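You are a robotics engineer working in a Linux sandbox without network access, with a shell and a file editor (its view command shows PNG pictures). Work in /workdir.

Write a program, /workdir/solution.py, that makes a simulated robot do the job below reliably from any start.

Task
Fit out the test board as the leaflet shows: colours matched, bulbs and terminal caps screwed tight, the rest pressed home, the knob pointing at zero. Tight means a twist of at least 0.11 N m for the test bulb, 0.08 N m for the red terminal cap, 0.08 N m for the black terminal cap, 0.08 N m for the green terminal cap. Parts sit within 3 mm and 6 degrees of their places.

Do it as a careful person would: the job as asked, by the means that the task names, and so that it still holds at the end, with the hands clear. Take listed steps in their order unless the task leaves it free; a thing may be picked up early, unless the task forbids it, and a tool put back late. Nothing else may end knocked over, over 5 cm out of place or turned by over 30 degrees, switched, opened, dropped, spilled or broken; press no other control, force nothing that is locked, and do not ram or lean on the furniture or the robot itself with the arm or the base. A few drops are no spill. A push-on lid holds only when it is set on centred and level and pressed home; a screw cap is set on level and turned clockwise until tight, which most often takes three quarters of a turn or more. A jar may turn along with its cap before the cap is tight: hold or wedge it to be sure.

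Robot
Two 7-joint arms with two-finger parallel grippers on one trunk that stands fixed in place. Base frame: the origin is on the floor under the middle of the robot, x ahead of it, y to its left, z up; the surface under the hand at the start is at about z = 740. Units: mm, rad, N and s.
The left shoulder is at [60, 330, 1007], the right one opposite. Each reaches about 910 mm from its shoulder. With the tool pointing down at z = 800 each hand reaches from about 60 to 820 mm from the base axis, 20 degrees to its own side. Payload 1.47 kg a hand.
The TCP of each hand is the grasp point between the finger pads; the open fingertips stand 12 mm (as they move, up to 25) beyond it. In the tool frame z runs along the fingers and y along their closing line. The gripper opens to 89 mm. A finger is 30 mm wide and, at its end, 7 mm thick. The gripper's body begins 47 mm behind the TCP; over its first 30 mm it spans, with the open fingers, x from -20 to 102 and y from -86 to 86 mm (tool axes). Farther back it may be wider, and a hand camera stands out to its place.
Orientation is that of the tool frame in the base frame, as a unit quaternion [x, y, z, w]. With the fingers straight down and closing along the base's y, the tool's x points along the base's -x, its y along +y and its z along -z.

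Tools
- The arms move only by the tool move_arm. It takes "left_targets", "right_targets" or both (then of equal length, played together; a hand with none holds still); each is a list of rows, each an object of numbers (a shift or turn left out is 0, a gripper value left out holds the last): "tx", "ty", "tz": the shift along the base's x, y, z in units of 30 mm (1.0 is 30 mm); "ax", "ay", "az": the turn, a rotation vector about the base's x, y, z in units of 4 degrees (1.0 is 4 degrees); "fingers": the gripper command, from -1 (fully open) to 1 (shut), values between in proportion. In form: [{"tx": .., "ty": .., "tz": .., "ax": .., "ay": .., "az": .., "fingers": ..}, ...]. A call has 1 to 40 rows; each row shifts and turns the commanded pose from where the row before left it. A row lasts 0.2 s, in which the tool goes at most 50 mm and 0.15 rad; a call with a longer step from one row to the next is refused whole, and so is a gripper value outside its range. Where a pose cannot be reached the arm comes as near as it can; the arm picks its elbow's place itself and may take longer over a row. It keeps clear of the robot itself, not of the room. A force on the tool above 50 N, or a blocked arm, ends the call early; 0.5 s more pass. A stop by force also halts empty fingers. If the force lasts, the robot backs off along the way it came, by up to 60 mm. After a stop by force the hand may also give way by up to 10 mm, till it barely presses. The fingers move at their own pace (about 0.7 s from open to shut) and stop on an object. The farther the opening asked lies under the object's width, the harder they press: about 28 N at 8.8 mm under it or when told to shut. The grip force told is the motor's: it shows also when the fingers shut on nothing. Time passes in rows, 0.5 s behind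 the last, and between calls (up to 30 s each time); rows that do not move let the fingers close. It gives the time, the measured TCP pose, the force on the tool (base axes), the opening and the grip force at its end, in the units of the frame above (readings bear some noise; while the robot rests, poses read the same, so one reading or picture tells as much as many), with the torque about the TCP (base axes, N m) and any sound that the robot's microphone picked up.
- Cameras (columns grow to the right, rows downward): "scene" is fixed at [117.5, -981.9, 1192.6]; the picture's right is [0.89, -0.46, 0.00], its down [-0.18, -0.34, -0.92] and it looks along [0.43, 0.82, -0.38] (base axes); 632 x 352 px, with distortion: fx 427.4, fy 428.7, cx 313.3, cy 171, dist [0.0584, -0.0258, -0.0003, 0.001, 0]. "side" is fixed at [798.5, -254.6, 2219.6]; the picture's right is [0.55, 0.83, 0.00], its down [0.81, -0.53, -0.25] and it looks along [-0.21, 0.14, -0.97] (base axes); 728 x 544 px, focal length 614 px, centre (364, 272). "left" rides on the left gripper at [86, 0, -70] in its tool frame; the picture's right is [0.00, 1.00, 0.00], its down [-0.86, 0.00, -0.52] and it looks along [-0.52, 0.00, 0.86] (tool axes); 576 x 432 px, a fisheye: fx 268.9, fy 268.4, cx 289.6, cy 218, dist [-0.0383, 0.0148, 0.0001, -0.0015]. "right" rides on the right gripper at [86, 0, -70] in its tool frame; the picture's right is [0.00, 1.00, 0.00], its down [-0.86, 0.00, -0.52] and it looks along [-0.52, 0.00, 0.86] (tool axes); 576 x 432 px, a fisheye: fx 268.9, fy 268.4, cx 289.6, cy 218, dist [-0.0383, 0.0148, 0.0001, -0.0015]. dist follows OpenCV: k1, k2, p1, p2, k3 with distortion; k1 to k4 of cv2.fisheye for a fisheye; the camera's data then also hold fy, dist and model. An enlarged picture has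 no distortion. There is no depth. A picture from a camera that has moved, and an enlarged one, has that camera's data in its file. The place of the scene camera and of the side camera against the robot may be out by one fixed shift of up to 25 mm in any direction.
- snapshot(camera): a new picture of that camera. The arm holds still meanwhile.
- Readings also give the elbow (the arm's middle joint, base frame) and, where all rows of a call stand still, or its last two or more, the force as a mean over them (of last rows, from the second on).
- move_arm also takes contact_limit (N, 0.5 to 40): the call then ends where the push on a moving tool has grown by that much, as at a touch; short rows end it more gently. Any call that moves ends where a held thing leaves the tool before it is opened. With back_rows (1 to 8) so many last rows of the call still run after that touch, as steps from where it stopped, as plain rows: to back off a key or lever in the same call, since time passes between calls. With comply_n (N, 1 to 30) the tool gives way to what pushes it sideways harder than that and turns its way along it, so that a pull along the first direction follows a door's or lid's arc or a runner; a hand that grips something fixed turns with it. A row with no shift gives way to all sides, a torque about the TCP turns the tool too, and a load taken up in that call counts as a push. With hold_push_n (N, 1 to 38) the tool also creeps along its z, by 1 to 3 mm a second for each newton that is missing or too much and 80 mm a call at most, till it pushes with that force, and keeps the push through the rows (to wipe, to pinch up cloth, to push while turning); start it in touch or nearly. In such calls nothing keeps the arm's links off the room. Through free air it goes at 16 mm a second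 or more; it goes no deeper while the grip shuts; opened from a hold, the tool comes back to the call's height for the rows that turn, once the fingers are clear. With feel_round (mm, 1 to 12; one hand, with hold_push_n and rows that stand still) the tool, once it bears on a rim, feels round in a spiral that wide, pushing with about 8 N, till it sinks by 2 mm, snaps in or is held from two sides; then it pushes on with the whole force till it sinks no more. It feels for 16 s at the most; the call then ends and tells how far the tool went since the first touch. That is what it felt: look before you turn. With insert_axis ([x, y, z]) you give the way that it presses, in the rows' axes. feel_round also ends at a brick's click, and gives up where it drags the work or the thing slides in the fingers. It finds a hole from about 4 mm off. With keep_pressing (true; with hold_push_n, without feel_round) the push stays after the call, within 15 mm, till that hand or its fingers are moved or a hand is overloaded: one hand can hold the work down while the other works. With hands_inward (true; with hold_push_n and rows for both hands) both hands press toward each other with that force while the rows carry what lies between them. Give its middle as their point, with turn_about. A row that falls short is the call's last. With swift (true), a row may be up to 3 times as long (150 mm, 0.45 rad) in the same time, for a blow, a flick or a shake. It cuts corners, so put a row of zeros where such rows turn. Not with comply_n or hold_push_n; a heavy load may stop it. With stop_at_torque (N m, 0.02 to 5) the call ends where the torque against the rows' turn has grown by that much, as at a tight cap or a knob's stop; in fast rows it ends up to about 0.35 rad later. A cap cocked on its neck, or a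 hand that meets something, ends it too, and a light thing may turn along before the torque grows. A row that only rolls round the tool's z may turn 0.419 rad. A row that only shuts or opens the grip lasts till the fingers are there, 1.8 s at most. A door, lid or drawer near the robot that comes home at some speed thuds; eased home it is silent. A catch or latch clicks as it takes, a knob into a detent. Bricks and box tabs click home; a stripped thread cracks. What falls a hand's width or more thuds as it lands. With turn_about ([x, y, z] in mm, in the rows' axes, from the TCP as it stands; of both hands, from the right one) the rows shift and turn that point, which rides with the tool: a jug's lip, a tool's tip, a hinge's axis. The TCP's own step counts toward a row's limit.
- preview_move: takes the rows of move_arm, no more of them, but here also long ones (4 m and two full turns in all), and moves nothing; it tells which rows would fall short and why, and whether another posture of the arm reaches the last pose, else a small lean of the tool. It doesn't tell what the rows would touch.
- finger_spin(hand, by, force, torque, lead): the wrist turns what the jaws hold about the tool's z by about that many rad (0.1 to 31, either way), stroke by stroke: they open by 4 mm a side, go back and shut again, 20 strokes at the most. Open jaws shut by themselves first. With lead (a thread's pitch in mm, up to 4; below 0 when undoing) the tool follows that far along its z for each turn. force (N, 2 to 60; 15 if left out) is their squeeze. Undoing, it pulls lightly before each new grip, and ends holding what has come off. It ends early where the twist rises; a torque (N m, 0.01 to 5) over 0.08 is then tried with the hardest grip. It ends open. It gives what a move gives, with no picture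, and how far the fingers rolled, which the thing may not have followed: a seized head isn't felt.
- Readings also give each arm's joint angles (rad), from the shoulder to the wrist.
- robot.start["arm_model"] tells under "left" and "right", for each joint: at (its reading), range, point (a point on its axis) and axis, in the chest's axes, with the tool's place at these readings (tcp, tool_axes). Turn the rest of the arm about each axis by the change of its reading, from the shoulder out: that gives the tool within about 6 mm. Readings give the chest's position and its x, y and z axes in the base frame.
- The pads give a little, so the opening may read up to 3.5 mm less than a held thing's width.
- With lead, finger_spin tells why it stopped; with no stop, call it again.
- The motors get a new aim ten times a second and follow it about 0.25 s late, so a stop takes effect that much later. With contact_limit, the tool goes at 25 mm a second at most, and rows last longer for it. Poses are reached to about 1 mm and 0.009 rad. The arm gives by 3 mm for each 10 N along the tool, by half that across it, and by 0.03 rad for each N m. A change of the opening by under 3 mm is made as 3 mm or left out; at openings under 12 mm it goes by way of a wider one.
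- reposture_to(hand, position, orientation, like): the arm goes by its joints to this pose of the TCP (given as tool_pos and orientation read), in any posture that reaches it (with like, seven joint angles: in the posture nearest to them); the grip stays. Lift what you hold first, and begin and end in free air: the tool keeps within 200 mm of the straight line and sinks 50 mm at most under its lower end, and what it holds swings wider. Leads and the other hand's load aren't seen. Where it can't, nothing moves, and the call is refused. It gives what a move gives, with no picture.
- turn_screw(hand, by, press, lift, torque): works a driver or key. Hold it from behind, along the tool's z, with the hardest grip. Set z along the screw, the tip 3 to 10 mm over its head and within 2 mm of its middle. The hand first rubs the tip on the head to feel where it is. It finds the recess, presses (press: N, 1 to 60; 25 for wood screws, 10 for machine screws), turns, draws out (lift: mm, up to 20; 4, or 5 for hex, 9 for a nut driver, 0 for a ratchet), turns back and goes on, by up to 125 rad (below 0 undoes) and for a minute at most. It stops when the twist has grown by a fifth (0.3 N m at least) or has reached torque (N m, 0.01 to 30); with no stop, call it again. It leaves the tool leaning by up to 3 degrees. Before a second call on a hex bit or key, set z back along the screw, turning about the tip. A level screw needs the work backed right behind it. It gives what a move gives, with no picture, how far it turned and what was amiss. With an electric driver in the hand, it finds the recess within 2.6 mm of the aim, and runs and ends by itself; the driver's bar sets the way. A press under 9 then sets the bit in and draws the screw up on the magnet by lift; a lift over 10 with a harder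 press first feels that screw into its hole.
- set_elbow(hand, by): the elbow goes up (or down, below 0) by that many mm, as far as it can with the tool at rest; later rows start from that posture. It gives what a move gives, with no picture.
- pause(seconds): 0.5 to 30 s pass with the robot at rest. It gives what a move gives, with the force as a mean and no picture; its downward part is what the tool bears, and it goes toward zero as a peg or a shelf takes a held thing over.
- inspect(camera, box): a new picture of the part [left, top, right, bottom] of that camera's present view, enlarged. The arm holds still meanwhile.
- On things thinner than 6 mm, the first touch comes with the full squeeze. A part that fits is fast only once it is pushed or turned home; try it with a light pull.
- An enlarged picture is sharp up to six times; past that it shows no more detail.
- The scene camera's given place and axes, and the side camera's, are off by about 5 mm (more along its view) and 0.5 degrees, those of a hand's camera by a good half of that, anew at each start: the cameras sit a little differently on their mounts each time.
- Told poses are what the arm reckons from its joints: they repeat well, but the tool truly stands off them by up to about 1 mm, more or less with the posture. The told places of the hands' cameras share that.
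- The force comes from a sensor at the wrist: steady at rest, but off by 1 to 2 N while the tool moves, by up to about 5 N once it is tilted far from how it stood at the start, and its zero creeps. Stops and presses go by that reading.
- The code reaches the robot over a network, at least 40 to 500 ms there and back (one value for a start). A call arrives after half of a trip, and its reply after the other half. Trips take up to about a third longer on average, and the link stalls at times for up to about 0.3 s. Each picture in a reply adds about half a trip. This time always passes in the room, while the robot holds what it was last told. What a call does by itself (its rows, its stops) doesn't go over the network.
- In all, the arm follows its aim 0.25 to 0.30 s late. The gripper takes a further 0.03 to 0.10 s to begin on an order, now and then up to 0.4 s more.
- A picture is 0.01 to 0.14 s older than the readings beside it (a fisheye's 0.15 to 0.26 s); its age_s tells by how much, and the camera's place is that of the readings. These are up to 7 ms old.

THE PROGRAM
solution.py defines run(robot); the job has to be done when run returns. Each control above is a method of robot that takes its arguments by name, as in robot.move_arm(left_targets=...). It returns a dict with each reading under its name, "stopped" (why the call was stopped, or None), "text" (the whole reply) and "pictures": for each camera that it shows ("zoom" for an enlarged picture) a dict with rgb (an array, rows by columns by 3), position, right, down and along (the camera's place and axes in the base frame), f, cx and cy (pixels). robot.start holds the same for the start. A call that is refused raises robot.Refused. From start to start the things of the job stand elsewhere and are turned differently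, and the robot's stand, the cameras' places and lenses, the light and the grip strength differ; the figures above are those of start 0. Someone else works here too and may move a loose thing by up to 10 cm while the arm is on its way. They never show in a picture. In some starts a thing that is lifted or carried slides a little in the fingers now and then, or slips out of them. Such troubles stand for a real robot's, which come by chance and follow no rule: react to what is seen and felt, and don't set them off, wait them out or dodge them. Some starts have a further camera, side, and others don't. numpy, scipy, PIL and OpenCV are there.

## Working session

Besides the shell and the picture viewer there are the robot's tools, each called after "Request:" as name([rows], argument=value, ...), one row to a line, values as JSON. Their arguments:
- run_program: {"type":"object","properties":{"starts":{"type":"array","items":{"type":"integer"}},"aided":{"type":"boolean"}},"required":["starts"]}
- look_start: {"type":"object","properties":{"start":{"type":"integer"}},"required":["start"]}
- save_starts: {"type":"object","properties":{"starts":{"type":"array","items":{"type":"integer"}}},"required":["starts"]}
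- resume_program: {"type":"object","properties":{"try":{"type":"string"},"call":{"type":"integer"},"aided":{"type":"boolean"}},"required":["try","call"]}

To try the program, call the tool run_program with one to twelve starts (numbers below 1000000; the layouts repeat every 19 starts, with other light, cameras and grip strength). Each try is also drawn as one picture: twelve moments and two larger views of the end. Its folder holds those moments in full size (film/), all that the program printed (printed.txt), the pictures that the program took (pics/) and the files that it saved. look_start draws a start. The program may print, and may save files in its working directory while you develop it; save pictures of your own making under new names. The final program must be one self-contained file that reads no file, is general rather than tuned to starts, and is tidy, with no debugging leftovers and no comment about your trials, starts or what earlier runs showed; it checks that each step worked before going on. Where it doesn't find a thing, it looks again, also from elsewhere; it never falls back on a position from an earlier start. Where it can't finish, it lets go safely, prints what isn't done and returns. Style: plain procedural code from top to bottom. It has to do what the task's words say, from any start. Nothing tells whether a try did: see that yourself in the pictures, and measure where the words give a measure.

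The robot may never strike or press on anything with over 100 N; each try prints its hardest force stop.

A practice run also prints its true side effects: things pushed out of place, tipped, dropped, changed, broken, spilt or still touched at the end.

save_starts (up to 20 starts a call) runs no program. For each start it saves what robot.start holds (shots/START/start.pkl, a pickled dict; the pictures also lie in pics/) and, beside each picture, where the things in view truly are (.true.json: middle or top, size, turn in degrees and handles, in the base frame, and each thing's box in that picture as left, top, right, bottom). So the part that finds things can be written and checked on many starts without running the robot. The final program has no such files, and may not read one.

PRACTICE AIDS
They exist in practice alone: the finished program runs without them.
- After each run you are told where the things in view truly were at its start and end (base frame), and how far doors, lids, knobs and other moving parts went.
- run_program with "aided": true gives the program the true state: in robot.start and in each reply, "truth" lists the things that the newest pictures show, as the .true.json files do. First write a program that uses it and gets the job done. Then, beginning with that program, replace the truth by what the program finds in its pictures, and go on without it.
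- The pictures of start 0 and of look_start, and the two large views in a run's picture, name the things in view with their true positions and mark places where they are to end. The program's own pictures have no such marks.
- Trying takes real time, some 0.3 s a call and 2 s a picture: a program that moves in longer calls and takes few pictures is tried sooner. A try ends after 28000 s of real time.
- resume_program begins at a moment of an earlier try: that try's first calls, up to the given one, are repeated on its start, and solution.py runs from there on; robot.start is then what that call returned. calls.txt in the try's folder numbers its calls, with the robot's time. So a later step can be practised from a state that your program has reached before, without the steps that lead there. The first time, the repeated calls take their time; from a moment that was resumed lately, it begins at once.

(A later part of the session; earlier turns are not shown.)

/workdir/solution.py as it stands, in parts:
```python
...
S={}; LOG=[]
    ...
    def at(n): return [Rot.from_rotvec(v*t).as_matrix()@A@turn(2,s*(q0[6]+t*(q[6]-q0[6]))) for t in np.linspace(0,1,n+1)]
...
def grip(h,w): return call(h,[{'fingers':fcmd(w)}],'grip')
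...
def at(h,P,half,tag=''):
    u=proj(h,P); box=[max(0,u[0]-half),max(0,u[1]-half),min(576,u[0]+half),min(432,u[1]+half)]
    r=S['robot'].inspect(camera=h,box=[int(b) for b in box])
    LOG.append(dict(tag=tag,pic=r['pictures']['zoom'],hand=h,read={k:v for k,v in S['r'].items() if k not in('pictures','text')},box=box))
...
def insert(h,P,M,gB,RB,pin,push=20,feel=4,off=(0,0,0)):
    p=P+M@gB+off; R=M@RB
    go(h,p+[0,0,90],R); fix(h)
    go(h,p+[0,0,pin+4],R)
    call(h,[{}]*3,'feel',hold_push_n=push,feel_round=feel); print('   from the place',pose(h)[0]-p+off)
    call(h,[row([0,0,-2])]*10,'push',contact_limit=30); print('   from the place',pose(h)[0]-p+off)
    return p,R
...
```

View /workdir/pics/a.png

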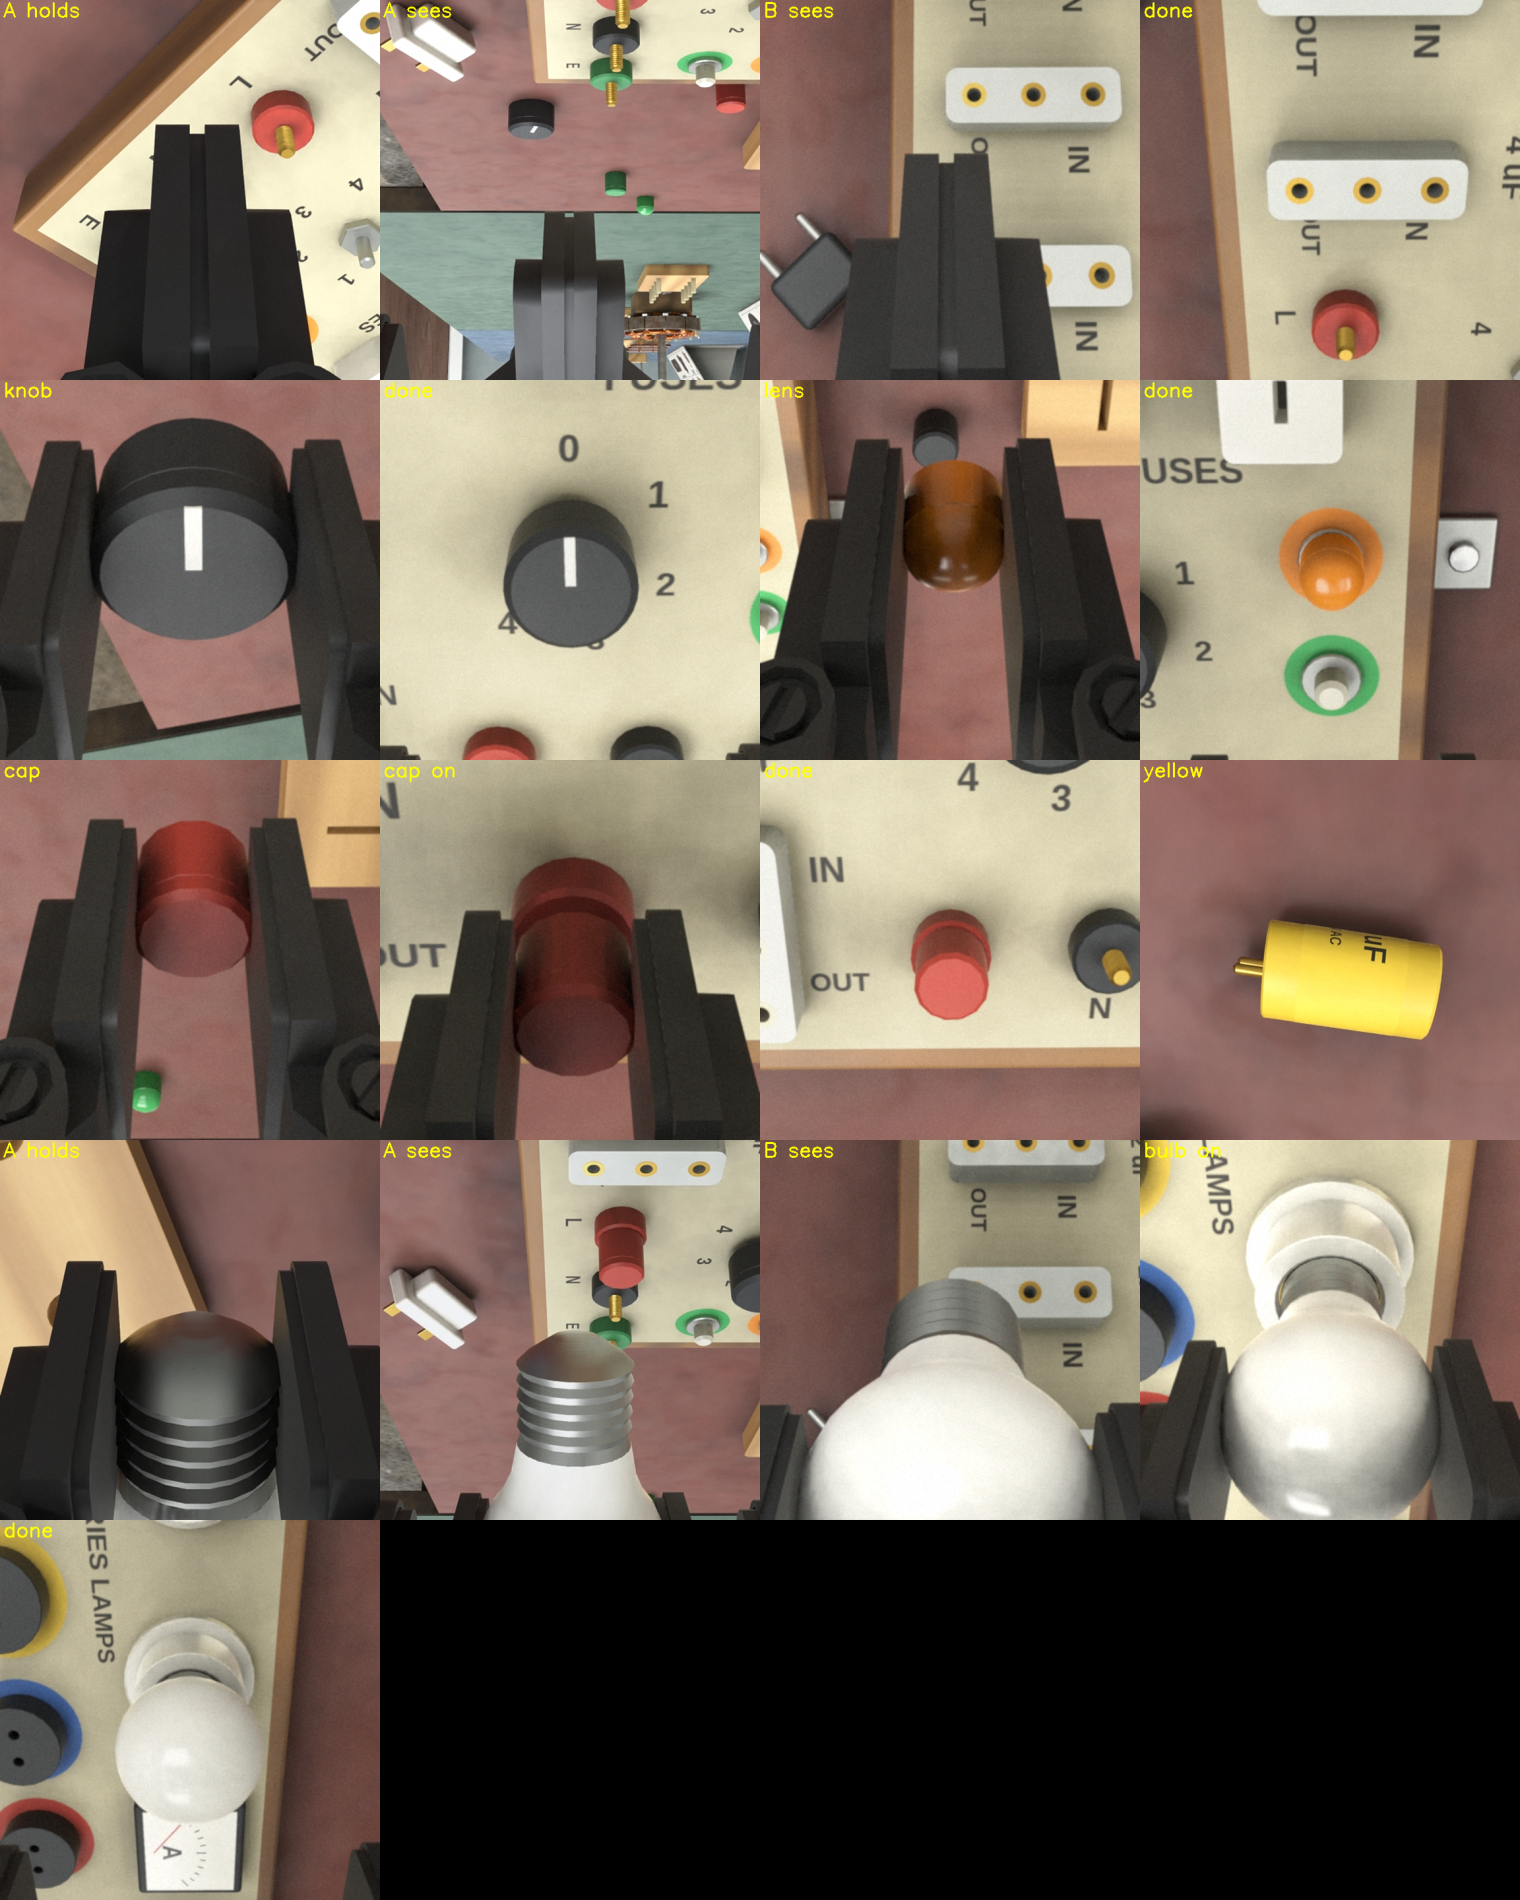

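View /workdir/runs/010_start0/film.png

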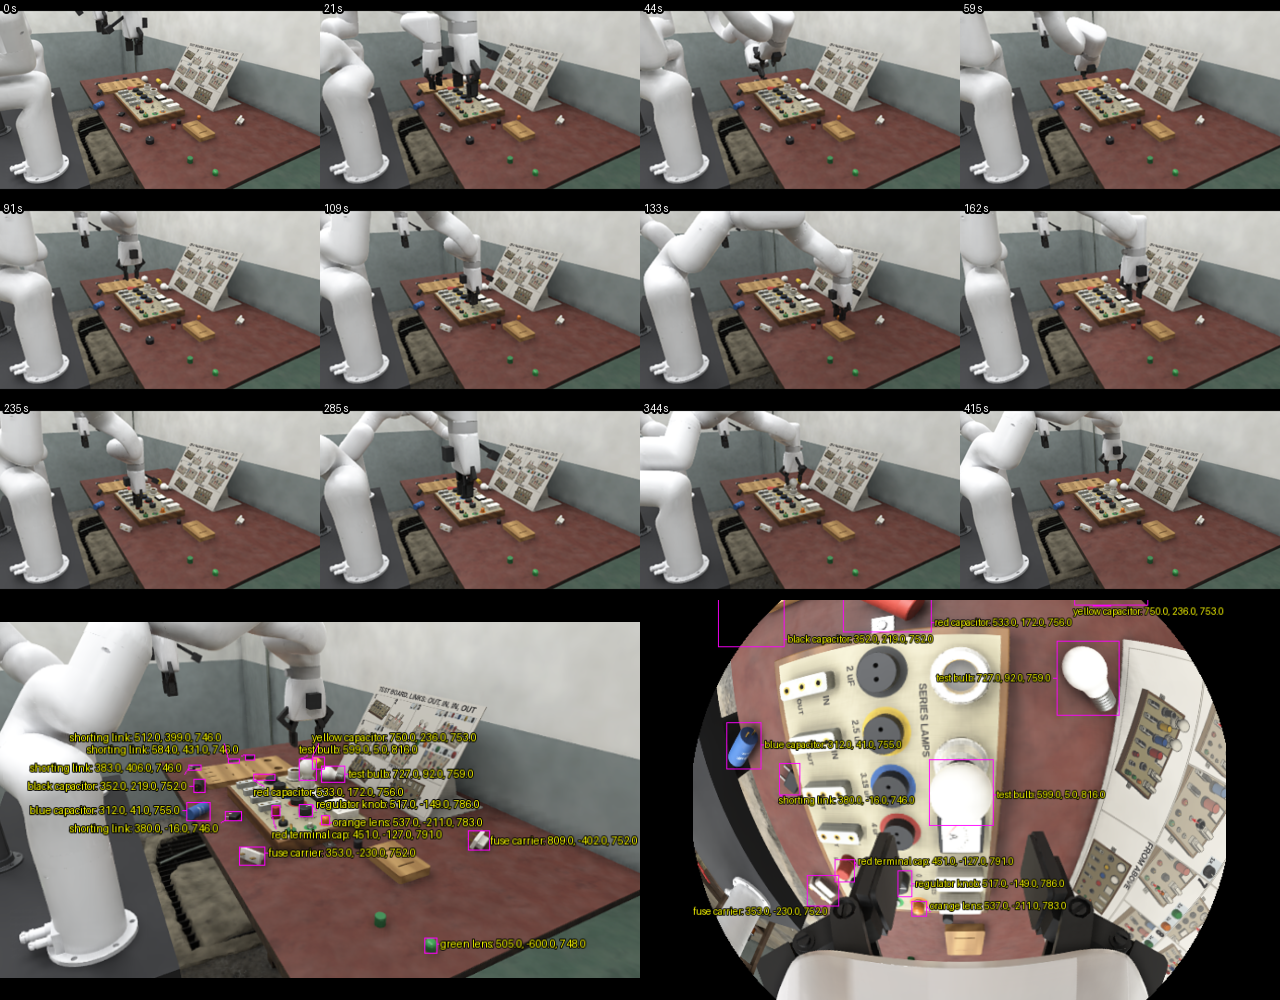

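```bash
cd /workdir
df -h /workdir | tail -1; du -sh runs/*; ls runs/010_start0 runs/010_start0/pics | head -30; cat runs/010_start0/pics/*zoom*.json | head -c 900; head -c 1500 runs/010_start0/calls.txt; free -g; nproc
python3 - <<'E'
import pickle,numpy as np
for n in range(19):
    s=pickle.load(open(f'/workdir/shots/{n}/start.pkl','rb'))
    print(n,s['left_tool_pos'],s['right_tool_pos'],s['chest position'],s['chest axes'][0],round(s['left_joint angles'][6],1),round(s['right_joint angles'][6],1),round(s['pictures']['left']['f'],1),s['pictures']['left']['cx'],s['pictures']['left']['cy'])
print({k:v for k,v in s['pictures']['left'].items() if k!='rgb'})
E
```

```text
/dev/vda        252G  1.7G   80G   3% /
1.8M	runs/002_start1
7.9M	runs/003_start0
19M	runs/004_start0
34M	runs/005_start0
7.8M	runs/006_start0
8.2M	runs/006_start1
7.5M	runs/006_start22
50M	runs/007_start0
29M	runs/008_start0
5.5M	runs/009_start0
30M	runs/010_start0
runs/010_start0:
calls.txt
film
film.png
log.pkl
pics
printed.txt
solution.py

runs/010_start0/pics:
000_left.json
000_left.png
000_right.json
000_right.png
000_scene.json
000_scene.png
000_side.json
000_side.png
013_zoom.json
013_zoom.png
025_zoom.json
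025_zoom.png
026_zoom.json
026_zoom.png
039_zoom.json
039_zoom.png
047_zoom.json
047_zoom.png
057_zoom.json
057_zoom.png
{"position": [313.4, -17.8, 1000.2], "right": [0.7565, 0.6541, -0.0006], "down": [0.5597, -0.6469, 0.518], "along": [0.3384, -0.3922, -0.8554], "f": 1185.2, "cx": 291.1, "cy": 45.7, "age_s": 0.21}{"position": [429.2, 178.8, 948.5], "right": [1.0, 0.0005, -0.0025], "down": [0.0025, -0.2418, 0.9703], "along": [-0.0001, -0.9703, -0.2418], "f": 1237.0, "cx": 290.9, "cy": 317.6, "age_s": 0.206}{"position": [429.9, -13.9, 1036.4], "right": [1.0, 0.0007, -0.0012], "down": [0.0004, -0.9715, -0.2369], "along": [-0.0014, 0.2369, -0.9715], "f": 1203.7, "cx": 280.6, "cy": 107.1, "age_s": 0.193}{"position": [449.3, 13.2, 995.3], "right": [1.0, 0.0013, -0.0007], "down": [0.0014, -0.8551, 0.5186], "along": [0.0001, -0.5186, -0.8551], "f": 1203.7, "cx": 301.0, "cy": 468.6, "age_s": 0.194}{"position": [426.7, -273.3, 1000.2], "right": [0.9612, -0.2759, 0.0005], "down": [-0.2364, -0.8224, 0.5174], "along"1 5.9 s move_arm
2 11.8 s move_arm
3 13.8 s reposture_to
4 21.0 s move_arm
5 23.0 s move_arm
6 25.1 s move_arm
7 26.8 s move_arm
8 29.1 s move_arm
9 29.7 s inspect
10 39.0 s move_arm
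11 40.4 s move_arm
12 44.4 s move_arm
13 46.4 s move_arm
14 48.4 s move_arm
15 50.1 s move_arm
16 51.8 s move_arm
17 53.7 s move_arm
18 54.2 s inspect
19 55.0 s inspect
20 59.3 s move_arm
21 61.1 s reposture_to
22 63.9 s move_arm
23 65.7 s move_arm
24 85.0 s move_arm
25 87.5 s move_arm
26 89.2 s move_arm
27 91.2 s move_arm
28 91.6 s inspect
29 94.7 s move_arm
30 96.8 s move_arm
31 99.0 s move_arm
32 100.7 s move_arm
33 103.0 s move_arm
34 103.5 s inspect
35 107.2 s move_arm
36 109.1 s move_arm
37 118.5 s move_arm
38 121.5 s move_arm
39 123.3 s move_arm
40 125.4 s move_arm
41 125.9 s inspect
42 128.5 s move_arm
43 130.7 s move_arm
44 132.8 s move_arm
45 134.3 s move_arm
46 136.5 s move_arm
47 137.2 s inspect
48 139.7 s move_arm
49 141.6 s move_arm
50 150.3 s move_arm
51 153.4 s move_arm
52 154.8 s move_arm
53 156.9 s move_arm
54 157.4 s inspect
55 161.5 s move_arm
56 163.5 s move_arm
57 165.6 s move_arm
58 167.1 s move_arm
59 169.4 s move_arm
60 169.9 s inspect
61 174.1 s move_arm
62 175.9 s move_arm
63 179.5 s move_arm
64 180.0 s inspect
65 207.6 s finger_spin
66 235.1 s finger_spin
67 269.1 s finger_spin
68 271.2 s move_arm
69 271.8 s inspect
70 275.0 s move_arm
71 278.5 s move_arm
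72 278.9 s inspect
73 282.7 s move_arm
74 284.7 s move_arm
75 286.7 s move_arm
76 288.3 s move_arm
77 290.6 s move_               total        used        free      shared  buff/cache   available
Mem:               3           0           3           0           0           3
Swap:              0           0           0
2
0 [379.1, 97.1, 1105.6] [432.7, -163.9, 1052.6] [-0.1, -0.1, 1007.0] [1.0, 0.0004, 0.0] -2.5 -2.4 268.9 289.6 218.0
1 [385.0, 73.7, 1055.4] [463.5, -309.2, 1010.0] [-0.1, -0.1, 1007.2] [1.0, 0.0004, 0.0] -2.5 -2.7 268.9 289.6 218.0
2 [458.6, 60.9, 1007.1] [474.7, -336.2, 1043.3] [-0.0, -0.2, 1007.1] [1.0, 0.0, 0.0] -2.5 2.8 268.9 289.6 218.0
3 [432.3, 164.5, 1007.2] [425.5, -182.3, 1049.2] [-0.1, 0.1, 1007.2] [1.0, 0.0004, 0.0] -2.7 -2.4 268.9 289.6 218.0
4 [383.1, 260.1, 1110.0] [385.3, -71.6, 1098.1] [0.0, -0.1, 1007.0] [1.0, 0.0, 0.0] -2.7 -2.5 268.9 289.6 218.0
5 [431.4, 168.5, 1016.3] [432.2, -166.6, 1023.7] [0.0, -0.2, 1007.1] [1.0, 0.0004, 0.0] -2.7 -2.4 268.9 289.6 218.0
6 [406.7, 221.1, 1032.6] [441.5, -138.3, 1019.2] [0.1, -0.0, 1006.9] [1.0, 0.0004, 0.0] -2.7 -2.5 268.9 289.6 218.0
7 [423.5, 326.3, 1033.5] [509.3, -92.3, 1029.7] [0.1, -0.0, 1007.1] [1.0, 0.0004, 0.0] -2.8 -2.6 268.9 289.6 218.0
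8 [373.2, 273.3, 1076.6] [458.1, -61.6, 1015.5] [-0.0, 0.2, 1007.0] [1.0, 0.0004, 0.0] -2.3 -2.5 268.9 289.6 218.0
9 [369.6, 130.5, 1088.4] [543.4, -303.2, 1011.6] [0.0, 0.1, 1007.0] [1.0, 0.0, 0.0] -2.4 -2.7 268.9 289.6 218.0
10 [360.9, 151.2, 1095.3] [438.8, -148.2, 1034.3] [0.1, 0.0, 1007.0] [1.0, 0.0004, 0.0] -2.4 -2.5 268.9 289.6 218.0
11 [279.3, 665.5, 1034.0] [487.2, -74.0, 1010.9] [-0.0, -0.1, 1007.1] [1.0, 0.0004, 0.0] 2.2 -2.6 268.9 289.6 218.0
12 [391.3, 247.4, 1094.0] [382.2, -85.4, 1106.9] [0.1, -0.1, 1007.1] [1.0, 0.0004, 0.0] -2.5 -2.5 268.9 289.6 218.0
13 [441.8, 138.1, 1048.6] [415.0, -204.2, 1061.7] [0.0, -0.1, 1006.9] [1.0, 0.0004, 0.0] -2.6 -2.4 268.9 289.6 218.0
14 [403.2, 227.1, 1064.5] [433.4, -162.3, 1059.1] [0.1, -0.2, 1006.9] [1.0, 0.0004, 0.0] -2.7 -2.4 268.9 289.6 218.0
15 [389.0, 250.5, 1051.2] [527.4, -85.9, 1018.9] [0.1, 0.0, 1007.0] [1.0, 0.0004, 0.0] -2.3 -2.6 268.9 289.6 218.0
16 [364.3, 285.8, 1100.9] [382.7, -79.4, 1079.9] [-0.1, 0.1, 1007.1] [1.0, 0.0, 0.0] -2.3 -2.5 268.9 289.6 218.0
17 [412.6, 209.0, 1031.8] [416.4, -203.8, 1058.4] [0.0, 0.1, 1007.0] [1.0, 0.0004, 0.0] -2.7 -2.4 268.9 289.6 218.0
18 [420.0, 194.4, 1016.5] [451.8, -102.4, 1043.5] [-0.1, -0.0, 1006.9] [1.0, 0.0004, 0.0] -2.4 -2.6 268.9 289.6 218.0
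{'position': array([ 333.5,  193.3, 1086.9]), 'right': array([-1.5e-03,  1.0e+00, -2.0e-04]), 'down': array([0.8549, 0.0014, 0.5188]), 'along': array([ 5.188e-01,  7.000e-04, -8.549e-01]), 'f': 268.9, 'cx': 289.6, 'cy': 218.0, 'fy': 268.4, 'dist': array([-0.0383,  0.0148,  0.0001, -0.0015]), 'model': 'fisheye', 'age_s': 0.218}
```

```bash
mkdir -p /workdir/dev/src && cd /workdir/dev && cat > src/a_base.py <<'E'
"""Fits out the test board: fuses, bulbs, capacitors, links, knob, lenses, terminal caps.

The hand cameras survey the table and are trued up on the holes of the board. A part that stands
upright is taken from above. A part that lies is picked up by one hand and passed to the other,
which takes it along its axis. What is out of reach for that is first laid down somewhere better.
Lengths are in mm, poses are 4 x 4 matrices in the base frame.
"""
import re
from functools import lru_cache
from itertools import product
from types import SimpleNamespace

import cv2
import numpy as np
from scipy.optimize import least_squares
from scipy.spatial import ConvexHull
from scipy.spatial.distance import cdist
from scipy.spatial.transform import Rotation

HANDS = ("left", "right")
OTHER = {"left": "right", "right": "left"}
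SIDE = {"left": 1, "right": -1}
X, Y, Z = np.eye(3)
OPEN = 89.0

world = SimpleNamespace()  # the robot, its last readings and all that is known of the table


class Setback(Exception):
    """A step did not work out; its part has to be looked for and tried again."""


# ---------------------------------------------------------------- poses

def unit(v):
    v = np.asarray(v, float)
    return v / np.maximum(np.linalg.norm(v, axis=-1, keepdims=True), 1e-9)


def heading(degrees):
    return np.array([np.cos(np.radians(degrees)), np.sin(np.radians(degrees)), 0.0])


def pose(rotation=np.eye(3), position=(0, 0, 0)):
    result = np.eye(4)
    result[:3, :3], result[:3, 3] = rotation, position
    return result


def shift(vector):
    return pose(position=vector)


def turn(axis, degrees):
    return pose(Rotation.from_rotvec(np.radians(degrees) * np.asarray(axis, float)).as_matrix())


def frame(x, z, position=(0, 0, 0)):
    """The pose with this z axis whose x axis is nearest to the given one."""
    z = unit(z)
    y = unit(np.cross(z, x))
    return pose(np.column_stack([np.cross(y, z), y, z]), position)


def inverse(a):
    return pose(a[:3, :3].T, -a[:3, :3].T @ a[:3, 3])


def apply(a, points):
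    return np.asarray(points, float) @ a[:3, :3].T + a[:3, 3]


def twist(a, b):
    """The rotation vector that turns pose a into pose b."""
    return Rotation.from_matrix(b[:3, :3] @ a[:3, :3].T).as_rotvec()


def apart(a, b):
    """Distance in mm and angle in degrees between two poses."""
    return np.linalg.norm(a[:3, 3] - b[:3, 3]), np.degrees(np.linalg.norm(twist(a, b)))


# ---------------------------------------------------------------- the arms

SHOULDER = {"left": np.array([60.0, 330, 1007]), "right": np.array([60.0, -330, 1007])}
UPPER_ARM = np.array([52.5, 0, 293])
FOREARM = np.array([-77.5, 0, 342.5])
WRIST = np.array([-76.0, 0, 247])
JOINT_RANGE = np.array([[-2.95, 2.95], [-1.92, 1.95], [-2.95, 2.95], [0.2, 3.05],
                        [-2.95, 2.95], [-1.55, 3.0], [-2.95, 2.95]])
FLANGE_TO_TOOL = np.diag([-1.0, -1, 1])


def rotations(axis, angles):
    angles = np.asarray(angles, float)
    result = np.zeros(angles.shape + (3, 3))
    i, j = (axis + 1) % 3, (axis + 2) % 3
    result[..., axis, axis] = 1
    result[..., i, i] = result[..., j, j] = np.cos(angles)
    result[..., j, i], result[..., i, j] = np.sin(angles), -np.sin(angles)
    return result


def elbow_and_wrist(hand, q):
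    sign = -SIDE[hand]
    upper = rotations(2, sign * q[..., 0]) @ rotations(1, q[..., 1]) @ rotations(2, sign * q[..., 2])
    elbow = SHOULDER[hand] + upper @ UPPER_ARM
    return elbow, elbow + upper @ rotations(1, q[..., 3]) @ FOREARM


def wrap(angle):
    return (angle + np.pi) % (2 * np.pi) - np.pi


def postures(hand, goal):
    """All joint angles that reach a tool pose, sampled along the last joint."""
    sign = -SIDE[hand]
    q7 = np.arange(-2.8, 2.8, 0.025)
    link6 = goal[:3, :3] @ FLANGE_TO_TOOL @ rotations(2, -sign * q7)
    reach = goal[:3, 3] - link6 @ WRIST - SHOULDER[hand]
    upper, fore = np.linalg.norm(UPPER_ARM), np.linalg.norm(FOREARM)
    cosine = ((reach ** 2).sum(1) - upper ** 2 - fore ** 2) / (2 * upper * fore)
    q4 = np.arccos(np.clip(cosine, -1, 1)) + np.arctan2(*UPPER_ARM[::2]) - np.arctan2(*FOREARM[::2])
    in4 = rotations(1, -q4) @ UPPER_ARM + FOREARM
    in6 = np.einsum("nji,nj->ni", link6, reach)
    sine = -in6[:, 1] / in4[:, 0]
    possible = (np.abs(cosine) < 0.98) & (np.abs(sine) < 1)
    q7, q4, in4, in6, sine, link6 = (a[possible] for a in (q7, q4, in4, in6, sine, link6))
    found = []
    for q5 in (np.arcsin(sine), wrap(np.pi - np.arcsin(sine))):
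        q6 = wrap(np.arctan2(in4[:, 0] * np.cos(q5), in4[:, 2]) - np.arctan2(in6[:, 0], in6[:, 2]))
        link3 = link6 @ rotations(1, -q6) @ rotations(2, -q5) @ rotations(1, -q4)
        for way in (1, -1):
            q1 = np.arctan2(way * link3[:, 1, 2], way * link3[:, 0, 2])
            q2 = way * np.arccos(np.clip(link3[:, 2, 2], -1, 1))
            q3 = np.arctan2(way * link3[:, 2, 1], -way * link3[:, 2, 0])
            found.append(np.column_stack([sign * q1, q2, sign * q3, q4, sign * q5, q6, q7]))
    q = np.vstack(found)
    return q[((q > JOINT_RANGE[:, 0]) & (q < JOINT_RANGE[:, 1])).all(1)]


def strain(q):
    """How awkward a posture is: twisted links, a wound-up or straight wrist, a stretched arm."""
    return (0.6 * q[..., 2] ** 2 + 0.3 * q[..., 4] ** 2 + 4 * np.maximum(np.abs(q[..., 6]) - 2.3, 0) ** 2
            + 3 * np.maximum(0.9 - q[..., 3], 0) ** 2)


def posture(hand, goal, near=None):
    """The easiest joint angles, with the elbow up, that reach a tool pose; None if there are none."""
    if np.linalg.norm(apply(goal, -WRIST[2] * Z) - SHOULDER[hand]) > 725:
        return None
    q = postures(hand, goal)
    if near is not None:
        q = q[np.abs(q[:, 6] - near[6]) < 1.5]
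    if not len(q):
        return None
    cost = strain(q) - elbow_and_wrist(hand, q)[0][:, 2] / 150
    return q[cost.argmin()] if strain(q[cost.argmin()]) < 2.2 else None
E
cat > src/b_shapes.py <<'E'


# ---------------------------------------------------------------- shapes, made of convex solids

def solid(points, colour=None):
    """The convex hull of the points, with its planes and its edges and the two faces at each."""
    points = np.asarray(points, float)
    hull = ConvexHull(points)
    ends, faces = [], []
    for face, (corners, neighbours) in enumerate(zip(hull.simplices, hull.neighbors)):
        for k, neighbour in enumerate(neighbours):
            normals = hull.equations[[face, neighbour], :3]
            if face < neighbour and normals[0] @ normals[1] < 0.9999:
                ends.append(points[np.delete(corners, k)])
                faces.append(normals)
    return SimpleNamespace(points=points[hull.vertices], planes=np.unique(hull.equations.round(4), axis=0),
                           triangles=points[hull.simplices], ends=np.array(ends), faces=np.array(faces),
                           colour=colour)


def box(x, y, z):
    return np.array(list(product(x, y, z)), float)


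def lathe(profile, y=0.0, sides=24):
    """Points of a round body about an axis along z; the profile lists radius and height."""
    return np.array([r * heading(360 * k / sides) + [0, y, z] for r, z in profile for k in range(sides)])


def surface(solids, spacing):
    """Points all over the solids, about that far apart."""
    points = []
    for a, b, c in np.vstack([s.triangles for s in solids]):
        count = int(max(np.linalg.norm(b - a), np.linalg.norm(c - a), np.linalg.norm(c - b)) / spacing) + 2
        i, j = np.triu_indices(count)
        points.append(a + np.outer(i, b - c) / (count - 1) + np.outer(j, c - a) / (count - 1))
    points = np.vstack(points)
    return points[np.unique((points / spacing).round(), axis=0, return_index=True)[1]]


def tip(width):
    """How far the fingertips stand beyond the TCP at this opening."""
    return np.sqrt(55 ** 2 - (width / 2 - 9) ** 2) - 29.9


@lru_cache(None)
def finger_solids(width):
    inner, end = width / 2, tip(width)
    knuckle, level = 50 + 0.41 * width, -32 - 0.41 * width
    link = [(inner + 2, end - 40), (inner + 18, end - 42), (knuckle, level), (knuckle, level - 18), (15, -70)]
    finger = [box((-15, 15), (inner, inner + 7.5), (end - 40, end)),
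              box((-8, 8), (inner + 7, inner + 13), (end - 42, end - 10)),
              np.array([(x, y, z) for x in (-13, 13) for y, z in link])]
    return [solid(points * [1, side, 1]) for points in finger for side in (1, -1)]


PALM = [solid(np.vstack([box((-21, 30), (-53, 53), (-47, -75)), lathe([(42, -120), (42, -160)], sides=8)])),
        solid(box((-57, -28), (-14, 14), (-78, -122))),
        solid(np.vstack([box((70, 112), (-17, 17), (-64, -100)), box((30, 40), (-17, 17), (-110, -150))]))]


@lru_cache(None)
def hand_points(width):
    """The hand's surface in the tool frame: dense at the fingers, sparser behind them."""
    fingers = finger_solids(width)
    return np.vstack([surface(fingers[:4], 3.0), surface(fingers[4:] + PALM, 8.0)])
E
cat > src/c_motion.py <<'E'


# ---------------------------------------------------------------- keeping clear of things

CELL = 2.0
MAP_CORNER = np.array([0.0, -900])
MAP_SHAPE = (620, 900)
ROOMY = 12  # clearance for travelling
ARM_RADIUS = 70


def cells(points):
    index = ((np.asarray(points)[..., :2] - MAP_CORNER) / CELL).round().astype(int)
    return np.clip(index[..., 0], 0, MAP_SHAPE[0] - 1), np.clip(index[..., 1], 0, MAP_SHAPE[1] - 1)


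def redraw(without=None):
    """Renews the map of heights from the fixtures and from all parts that are not in a hand."""
    heights = world.fixtures.copy()
    for part in world.parts:
        if part.pose is not None and part is not without:
            points = apply(part.pose, part.kind.points)
            np.maximum.at(heights, cells(points), points[:, 2])
    world.heights = {0: heights}


def heights(margin):
    """The map of heights with every thing grown by a margin; fingers may graze the bare table."""
    if margin not in world.heights:
        size = 2 * int(margin / CELL) + 1
        kernel = cv2.getStructuringElement(cv2.MORPH_ELLIPSE if margin <= ROOMY else cv2.MORPH_RECT, (size, size))
        grown = cv2.dilate(world.heights[0], kernel)
        world.heights[margin] = grown + margin * ((grown > world.table + 0.5) | (margin >= ROOMY))
    return world.heights[margin]


def free(points, margin):
    return (points[:, 2] > heights(margin)[cells(points)]).all()


def outline(hand, width=None):
    """Points of a hand and of what it holds, in the tool frame."""
    points = hand_points(round(max(opening(hand), 0) if width is None else width))
    part = world.held[hand]
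    return points if part is None else np.vstack([points, apply(part.grip[hand], part.kind.points[::4])])


def arm_points(hand, place, q):
    """Points along the middle of an arm, from its foot to its flange."""
    joints = [SHOULDER[hand] - 260 * Z, SHOULDER[hand], *elbow_and_wrist(hand, q), apply(place, -190 * Z)]
    return np.vstack([np.linspace(a, b, 6) for a, b in zip(joints, joints[1:])])


def fits(hand, place, q, points, margin):
    """Whether hand and arm keep off the table's things and off the arm's own foot."""
    arm, hand_in_base = arm_points(hand, place, q), apply(place, points)
    return (free(hand_in_base, margin) and free(arm[12:], ARM_RADIUS)
            and cdist(hand_in_base[::12], arm[:12]).min() > ARM_RADIUS + 25)


def gap_between_arms(first, second):
    """Each of the two is given as the points of its hand and the points along its arm."""
    return min(cdist(first[0], second[0]).min(), cdist(first[0], second[1]).min() - ARM_RADIUS,
               cdist(first[1], second[0]).min() - ARM_RADIUS, cdist(first[1], second[1]).min() - 2 * ARM_RADIUS)


def limb(hand, place, q, points):
    return apply(place, points[::12]), arm_points(hand, place, q)


# ---------------------------------------------------------------- moving

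def call(name, **arguments):
    reply = getattr(world.robot, name)(**arguments)
    if "left_tool_pos" in reply:
        world.readings = reply
    for line in re.findall(r"heard:(.*)", reply["text"]):
        world.sounds += re.findall(r"[a-z]+", line)
    record(name, arguments, reply)  #DBG
    return reply


def tool(hand):
    return pose(Rotation.from_quat(world.readings[hand + "_orientation"]).as_matrix(),
                world.readings[hand + "_tool_pos"])


def joints(hand):
    return np.array(world.readings[hand + "_joint angles"])


def opening(hand):
    return world.readings[hand + "_width"]


def finger_command(width):
    return float(np.clip(1 - 2 * width / OPEN, -1, 1))


def set_fingers(hand, width):
    call("move_arm", **{hand + "_targets": [{"fingers": finger_command(width)}]})
    return opening(hand)


def between(start, goal, step, roll=0.0):
    """Poses on the straight way to a goal, a row's length apart; the wrist rolls by roll on the way."""
    swing = twist(start @ turn(Z, roll), goal)
    degrees = np.linalg.norm(np.degrees(swing) + roll * start[:3, 2])
    count = int(np.ceil(max(apart(start, goal)[0] / step, degrees / 7, 0.01)))
    while True:
        way = [pose(Rotation.from_rotvec(t * swing).as_matrix() @ (start @ turn(Z, t * roll))[:3, :3],
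                    (1 - t) * start[:3, 3] + t * goal[:3, 3]) for t in np.linspace(0, 1, count + 1)]
        if max(apart(a, b)[1] for a, b in zip(way, way[1:])) < 8.3:
            return way[1:]
        count += 1


def follow(hand, way, width=None, **options):
    """Moves through the poses and lets the arm settle. Returns why it was stopped, or None."""
    rows = [dict(zip(("tx", "ty", "tz", "ax", "ay", "az"),
                     np.r_[(b[:3, 3] - a[:3, 3]) / 30, np.degrees(twist(a, b)) / 4].tolist()))
            for a, b in zip([tool(hand)] + way, way)] + [{}, {}]
    if width is not None:
        rows[0]["fingers"] = finger_command(width)
    for first in range(0, len(rows), 40):
        stopped = call("move_arm", **{hand + "_targets": rows[first:first + 40]}, **options)["stopped"]
        if stopped:
            return stopped
    return None


def straight(hand, goal, step=30.0, **options):
    return follow(hand, between(tool(hand), goal, step), **options)


def raised(hand, place, level):
    """A pose lifted to a level, and drawn toward the shoulder if the arm needs that."""
    inward = unit((SHOULDER[hand] - place[:3, 3]) * [1, 1, 0])
    for back in (0, 30, 70, 120):
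        lifted = shift(max(level - place[2, 3], 0) * Z + back * inward) @ place
        if posture(hand, lifted) is not None:
            return lifted
    return place


def thread(hand, stops, width):
    """The way from the present pose through the stops, or None if it is not clear all along."""
    points = outline(hand)
    if width is not None:
        points = np.vstack([points, outline(hand, width)])
    other = OTHER[hand]
    still = limb(other, tool(other), joints(other), outline(other))
    start, q, way = tool(hand), joints(hand), []
    least_gap = min(30, gap_between_arms(limb(hand, start, q, points), still) - 3)
    hemmed_in = not free(apply(start, points), ROOMY)
    for stop in stops:
        end = posture(hand, stop, q if apart(start, stop)[1] < 20 else None)
        if end is None:
            return None
        leg = between(start, stop, 42, -SIDE[hand] * np.degrees(end[6] - q[6]))
        for a, b in zip([start] + leg, leg):
            q = posture(hand, b, q)
            if q is None:
                return None
            hemmed_in = hemmed_in and b[2, 3] > a[2, 3] + 1 and not free(apply(a, points), ROOMY)
            halfway = pose(b[:3, :3], (a[:3, 3] + b[:3, 3]) / 2)
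            if not all(fits(hand, place, q, points, 2 if hemmed_in else ROOMY) for place in (halfway, b)):
                return None
            if gap_between_arms(limb(hand, b, q, points), still) < least_gap:
                return None
        start, way = stop, way + leg
    return way


def route(hand, goal, width):
    """A clear way to a goal: straight, else up, across and down, else by way of the arm's own side."""
    start = tool(hand)
    way = thread(hand, [goal], width)
    for detour, rise in product(([], [rest_pose(hand, 0)], [rest_pose(hand, 1)]), (110, 160, 210, 270)):
        if way is None:
            level = world.table + rise
            way = thread(hand, [raised(hand, start, level), *detour, raised(hand, goal, level), goal], width)
    return way


def ease_arm(hand):
    """Brings the elbow back up if it has drifted, with the tool at rest."""
    place, now = tool(hand), joints(hand)
    q = posture(hand, place, now)
    if q is not None and np.linalg.norm(elbow_and_wrist(hand, q)[0] - elbow_and_wrist(hand, now)[0]) > 70:
        log("ease", hand, now, q)  #DBG
        call("set_elbow", hand=hand, by=200)
        log("  ->", joints(hand), apart(place, tool(hand)))  #DBG


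def travel(hand, goal, width=None):
    """Takes a hand through free air to a goal, with the other hand out of the way if need be."""
    for _ in range(3):
        way = route(hand, goal, width)
        if way is None and world.held[OTHER[hand]] is None and not resting(OTHER[hand]):
            rest(OTHER[hand])
            way = route(hand, goal, width)
        if way is None:
            raise Setback("no clear way for the " + hand + " hand")
        stopped = follow(hand, way, width)
        if stopped:
            raise Setback("the " + hand + " hand was stopped on its way")
        ease_arm(hand)
        distance, angle = apart(tool(hand), goal)
        if distance < 3 and angle < 1.5:
            return
        log("short", hand, distance, angle, joints(hand), posture(hand, goal))  #DBG
    raise Setback("the " + hand + " hand did not get there")


def rest_pose(hand, variant=0):
    x, y = [(300, 560), (420, 330)][variant]
    return frame(unit([x - 60, SIDE[hand] * (y - 330), 0]), -Z, [x, SIDE[hand] * y, world.table + 270])


def resting(hand):
    return apart(tool(hand), rest_pose(hand))[0] < 20


def rest(hand):
    if not resting(hand):
        way = route(hand, rest_pose(hand), None)
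        if way is None or follow(hand, way):
            raise Setback("the " + hand + " hand cannot withdraw")
        ease_arm(hand)
E
cat > src/d_views.py <<'E'


# ---------------------------------------------------------------- pictures

def camera_pose(picture):
    return frame(picture["right"], picture["along"], picture["position"])


def photo(hand, target, radius):
    """An enlarged picture from a hand's camera of what lies within a radius round a point."""
    lens = world.robot.start["pictures"][hand]
    x, y, z = apply(inverse(tool(hand) @ world.mount[hand] @ world.mount_error[hand]), target)
    off_axis = np.arctan2(np.hypot(x, y), z)
    middle = [lens["cx"], lens["cy"]] + lens["f"] * off_axis * (1 + lens["dist"][0] * off_axis ** 2) * unit([x, y])
    half = np.clip(lens["f"] * np.arctan2(radius, np.linalg.norm([x, y, z])), 40, 150)
    middle = np.clip(middle, half, np.array(lens["rgb"].shape[1::-1]) - half)
    picture = call("inspect", camera=hand, box=[int(v) for v in np.r_[middle - half, middle + half]])["pictures"]["zoom"]
    view = SimpleNamespace(hand=hand, rgb=picture["rgb"], f=picture["f"], told=camera_pose(picture),
                           centre=np.array([picture["cx"], picture["cy"]]),
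                           hands={h: (tool(h), max(round(opening(h)), 0)) for h in HANDS})
    record_view(view)  #DBG
    return view


def eye(view):
    return view.told @ world.mount_error[view.hand]


def project(view, points):
    local = apply(inverse(eye(view)), points)
    return view.f * local[..., :2] / np.maximum(local[..., 2:], 1.0) + view.centre


def onto_level(view, pixels, level):
    """Where the rays of pixels meet a level plane."""
    camera, flat = eye(view), (np.asarray(pixels, float) - view.centre) / view.f
    rays = np.concatenate([flat, np.ones(flat.shape[:-1] + (1,))], -1) @ camera[:3, :3].T
    return camera[:3, 3] + rays * (level - camera[2, 3]) / rays[..., 2:]


def viewpoint(hand, target, direction, distance, outward, pitch):
    """The tool pose whose camera looks at a target along a direction, pitched off the tool's z."""
    place = frame(outward, direction) @ turn(Y, pitch)
    return shift(target - distance * unit(direction) - apply(place, world.mount[hand][:3, 3])) @ place


def look(target, radius, distance, direction=-Z, hands=HANDS, yaw=0):
    """Moves a camera to look at a point, as nearly along the direction as it can, and takes a picture."""
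    choices = []
    for hand, tilt, side, spin, pitch in product(hands, (0, 14, 28, 42), range(0, 360, 45), (0, -50, 50), (14, 26, 2)):
        if tilt or not side:
            along = -Z * np.cos(np.radians(tilt)) + heading(side) * np.sin(np.radians(tilt))
            outward = apply(turn(Z, yaw + spin), target - SHOULDER[hand]) * [1, 1, 0]
            cost = (np.degrees(np.arccos(np.clip(along @ unit(direction), -1, 1))) + abs(spin) / 4 + abs(pitch - 14) / 4
                    + np.linalg.norm(target - tool(hand)[:3, 3]) / 100)
            choices.append((cost, hand, along, outward, pitch))
    tried = 0
    for _, hand, along, outward, pitch in sorted(choices, key=lambda choice: choice[0]):
        place = viewpoint(hand, target, along, distance, outward, pitch)
        q = posture(hand, place)
        if q is not None and fits(hand, place, q, outline(hand, OPEN), ROOMY) and tried < 4:
            tried += 1
            try:
                travel(hand, place, OPEN)
                return photo(hand, target, radius)
            except Setback:
                log("look failed", target)  #DBG
    return None


def survey():
    """Pictures of the whole table from above, each place from two sides."""
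    views = []
    for hand in HANDS:
        rest(OTHER[hand])
        for column, y in enumerate((80, 240, 400, 560)):
            for x in (320, 550, 780)[::1 if column % 2 == 0 else -1]:
                views.append(look(np.array([x, SIDE[hand] * y, world.table]), 180, 370, hands=[hand]))
    return [view for view in views if view is not None]


def begin(robot):
    """What is known before anything has been looked at: whatever stands far off may be tall."""
    world.robot, world.readings, world.sounds = robot, robot.start, []
    world.parts, world.held = [], dict.fromkeys(HANDS)
    world.mount = {h: inverse(tool(h)) @ camera_pose(robot.start["pictures"][h]) for h in HANDS}
    world.mount_error = {h: np.eye(4) for h in HANDS}
    world.table = 740.0
    x = MAP_CORNER[0] + CELL * np.arange(MAP_SHAPE[0])
    profile = np.interp(x, [560, 720, 860, 862], [100, 280, 280, 900])
    world.fixtures = np.tile(world.table + profile[:, None], (1, MAP_SHAPE[1])).astype(np.float32)
    redraw()
E
cat > dbg.py <<'E'


import pickle, traceback, time, os
np.set_printoptions(precision=2, suppress=True, linewidth=200)
DBG = SimpleNamespace(file=None, views=[], calls=0, events=[])


def log(*words):
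    if DBG.file is None:
        DBG.file = open("log.txt" if os.path.basename(os.getcwd()) != "workdir" else "/tmp/log.txt", "w", buffering=1)
    t = getattr(world, "readings", {}).get("time", 0)
    print(f"[{DBG.calls} {t:.0f}]", *[f"{w:.2f}" if isinstance(w, float) else w for w in words], file=DBG.file)


def record(name, arguments, reply):
    DBG.calls += 1
    extra = " | ".join(l for l in reply["text"].split("\n") if not l.startswith(("left_", "right_", "chest", "time")))
    if name != "inspect" and (extra.strip() or name != "move_arm"):
        hand = arguments.get("hand") or ("left" if "left_targets" in arguments else "right")
        log("   >", name, hand, {k: v for k, v in arguments.items() if "targets" not in k and k != "hand"}, tool(hand)[:3, 3], "F", reply.get(hand + "_ft_force"),
            "w", opening(hand), extra.replace("; the commanded pose now lies on the row's line, as far along as the tool got", "")[:260])


def record_view(view):
    view.call = DBG.calls
    DBG.views.append(SimpleNamespace(**{k: v for k, v in vars(view).items() if k != "rgb"}))


def event(name, **data):
    with open("events.pkl" if os.path.basename(os.getcwd()) != "workdir" else "/tmp/events.pkl", "ab") as f:
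        pickle.dump(dict(name=name, call=DBG.calls, **data), f)


job = run


def run(robot):
    try:
        job(robot)
    except Exception:
        log(traceback.format_exc())
        print(traceback.format_exc()[-600:])
    pickle.dump(dict(views=DBG.views, mount=world.mount, mount_error=world.mount_error), open("views.pkl", "wb"))
    print("cpu", round(time.process_time()))
E
cat > build.py <<'E'
import sys,glob,re
final='final' in sys.argv
s=''.join(open(f).read() for f in sorted(glob.glob('/workdir/dev/src/*.py')))
if final: s=''.join(l for l in s.splitlines(True) if '#DBG' not in l)
else:
    for a in sys.argv[1:]: s+='\n\n'+open(a).read()
    s+=open('/workdir/dev/dbg.py').read()
open('/workdir/solution.py','w').write(s)
compile(s,'solution.py','exec'); print(len(s.splitlines()),'lines')
E
cat > e1.py <<'E'
def run(robot):
    begin(robot)
    log('views', len(survey()))
    rest('left'); rest('right')
E
python3 build.py e1.py
cat > fake.py <<'E'
"""kinematic stand-in robot for dry runs"""
import pickle,numpy as np,sys
sys.path.insert(0,'/workdir')
import solution as S
from scipy.spatial.transform import Rotation
class Fake:
    class Refused(Exception): pass
    def __init__(s,n):
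        s.start=pickle.load(open(f'/workdir/shots/{n}/start.pkl','rb')); s.r={k:v for k,v in s.start.items() if k!='pictures'}; s.r['text']=''; s.r['stopped']=None; s.n=0
    def pose(s,h): return S.pose(Rotation.from_quat(s.r[h+'_orientation']).as_matrix(),s.r[h+'_tool_pos'])
    def put(s,h,T):
        q=S.posture(h,T,np.array(s.r[h+'_joint angles']))
        if q is None: print('fake: unreachable',h,T[:3,3]); return
        s.r[h+'_tool_pos']=T[:3,3].copy(); s.r[h+'_orientation']=Rotation.from_matrix(T[:3,:3]).as_quat(); s.r[h+'_joint angles']=q
    def move_arm(s,**k):
        s.r=dict(s.r); s.n+=1
        for h in S.HANDS:
            for row in k.get(h+'_targets',[]):
                d=np.array([row.get(a,0) for a in('tx','ty','tz')])*30; w=np.radians([4*row.get(a,0) for a in('ax','ay','az')])
                assert np.linalg.norm(d)<=50 and np.linalg.norm(w)<=.15,(d,w)
                T=s.pose(h)
                if d.any() or w.any(): s.put(h,S.pose(Rotation.from_rotvec(w).as_matrix()@T[:3,:3],T[:3,3]+d))
                if 'fingers' in row: s.r[h+'_width']=(1-row['fingers'])*44.5
                s.r['time']+=.2
        s.r['time']+=.8
        return s.r
    def set_elbow(s,hand,by): s.r=dict(s.r); s.put(hand,s.pose(hand)); return s.r
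    def inspect(s,camera,box):
        c=s.pose(camera)@S.world.mount[camera]
        if s.verbose: print(camera,box,c[:3,3].round(),s.pose(camera)[:3,2].round(2),round(s.r['time']))
        return dict(s.r,pictures={'zoom':dict(rgb=None,f=500,cx=288,cy=288,position=c[:3,3],right=c[:3,0],along=c[:3,2])})
    verbose=True
if __name__=='__main__':
    S.run(Fake(int(sys.argv[1]))); print(open('/tmp/log.txt').read())
E
cd /workdir && python3 dev/fake.py 11
```

```text
596 lines
left [167, 15, 411, 259] [ 320.   80. 1110.] [ 0.17 -0.17 -0.97] 15
left [167, 15, 411, 259] [ 550.   80. 1110.] [ 0.22 -0.11 -0.97] 18
left [167, 0, 411, 243] [ 690.   80. 1099.] [ 0.27 -0.01 -0.96] 20
left [167, 15, 411, 259] [ 690.  240. 1099.] [ 0.47 -0.03 -0.88] 22
left [167, 15, 411, 259] [ 550.  240. 1110.] [ 0.24 -0.04 -0.97] 24
left [167, 15, 411, 259] [ 320.  240. 1110.] [ 0.23 -0.08 -0.97] 26
left [167, 15, 411, 259] [ 320.  400. 1110.] [ 0.23  0.06 -0.97] 28
left [167, 15, 411, 259] [ 550.  400. 1110.] [ 0.24  0.03 -0.97] 31
left [167, 15, 411, 259] [ 690.  400. 1099.] [ 0.47  0.02 -0.88] 33
left [167, 0, 411, 243] [ 690.  560. 1099.] [ 0.27  0.01 -0.96] 35
left [167, 15, 411, 259] [ 550.  560. 1110.] [ 0.22  0.1  -0.97] 37
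left [167, 15, 411, 259] [ 320.  560. 1110.] [ 0.18  0.16 -0.97] 39
right [167, 15, 411, 258] [ 320.  -80. 1110.] [ 0.17  0.17 -0.97] 45
right [167, 15, 411, 258] [ 550.  -80. 1110.] [ 0.22  0.11 -0.97] 47
right [167, 0, 411, 243] [ 690.  -80. 1099.] [ 0.27  0.01 -0.96] 49
right [167, 15, 411, 258] [ 690. -240. 1099.] [ 0.47  0.03 -0.88] 51
right [167, 15, 411, 258] [ 550. -240. 1110.] [ 0.24  0.04 -0.97] 53
right [167, 15, 411, 258] [ 320. -240. 1110.] [ 0.23  0.08 -0.97] 56
right [167, 15, 411, 258] [ 320. -400. 1110.] [ 0.23 -0.06 -0.97] 58
right [167, 15, 411, 258] [ 550. -400. 1110.] [ 0.24 -0.03 -0.97] 60
right [167, 15, 411, 258] [ 690. -400. 1099.] [ 0.47 -0.02 -0.88] 62
right [167, 0, 411, 243] [ 690. -560. 1099.] [ 0.27 -0.01 -0.96] 64
right [167, 15, 411, 258] [ 550. -560. 1110.] [ 0.22 -0.1  -0.97] 66
right [167, 15, 411, 258] [ 320. -560. 1110.] [ 0.18 -0.16 -0.97] 69
cpu 1
[50 69] views 24
```

```bash
cd /workdir && python3 dev/build.py dev/e1.py
```

```text
596 lines
```

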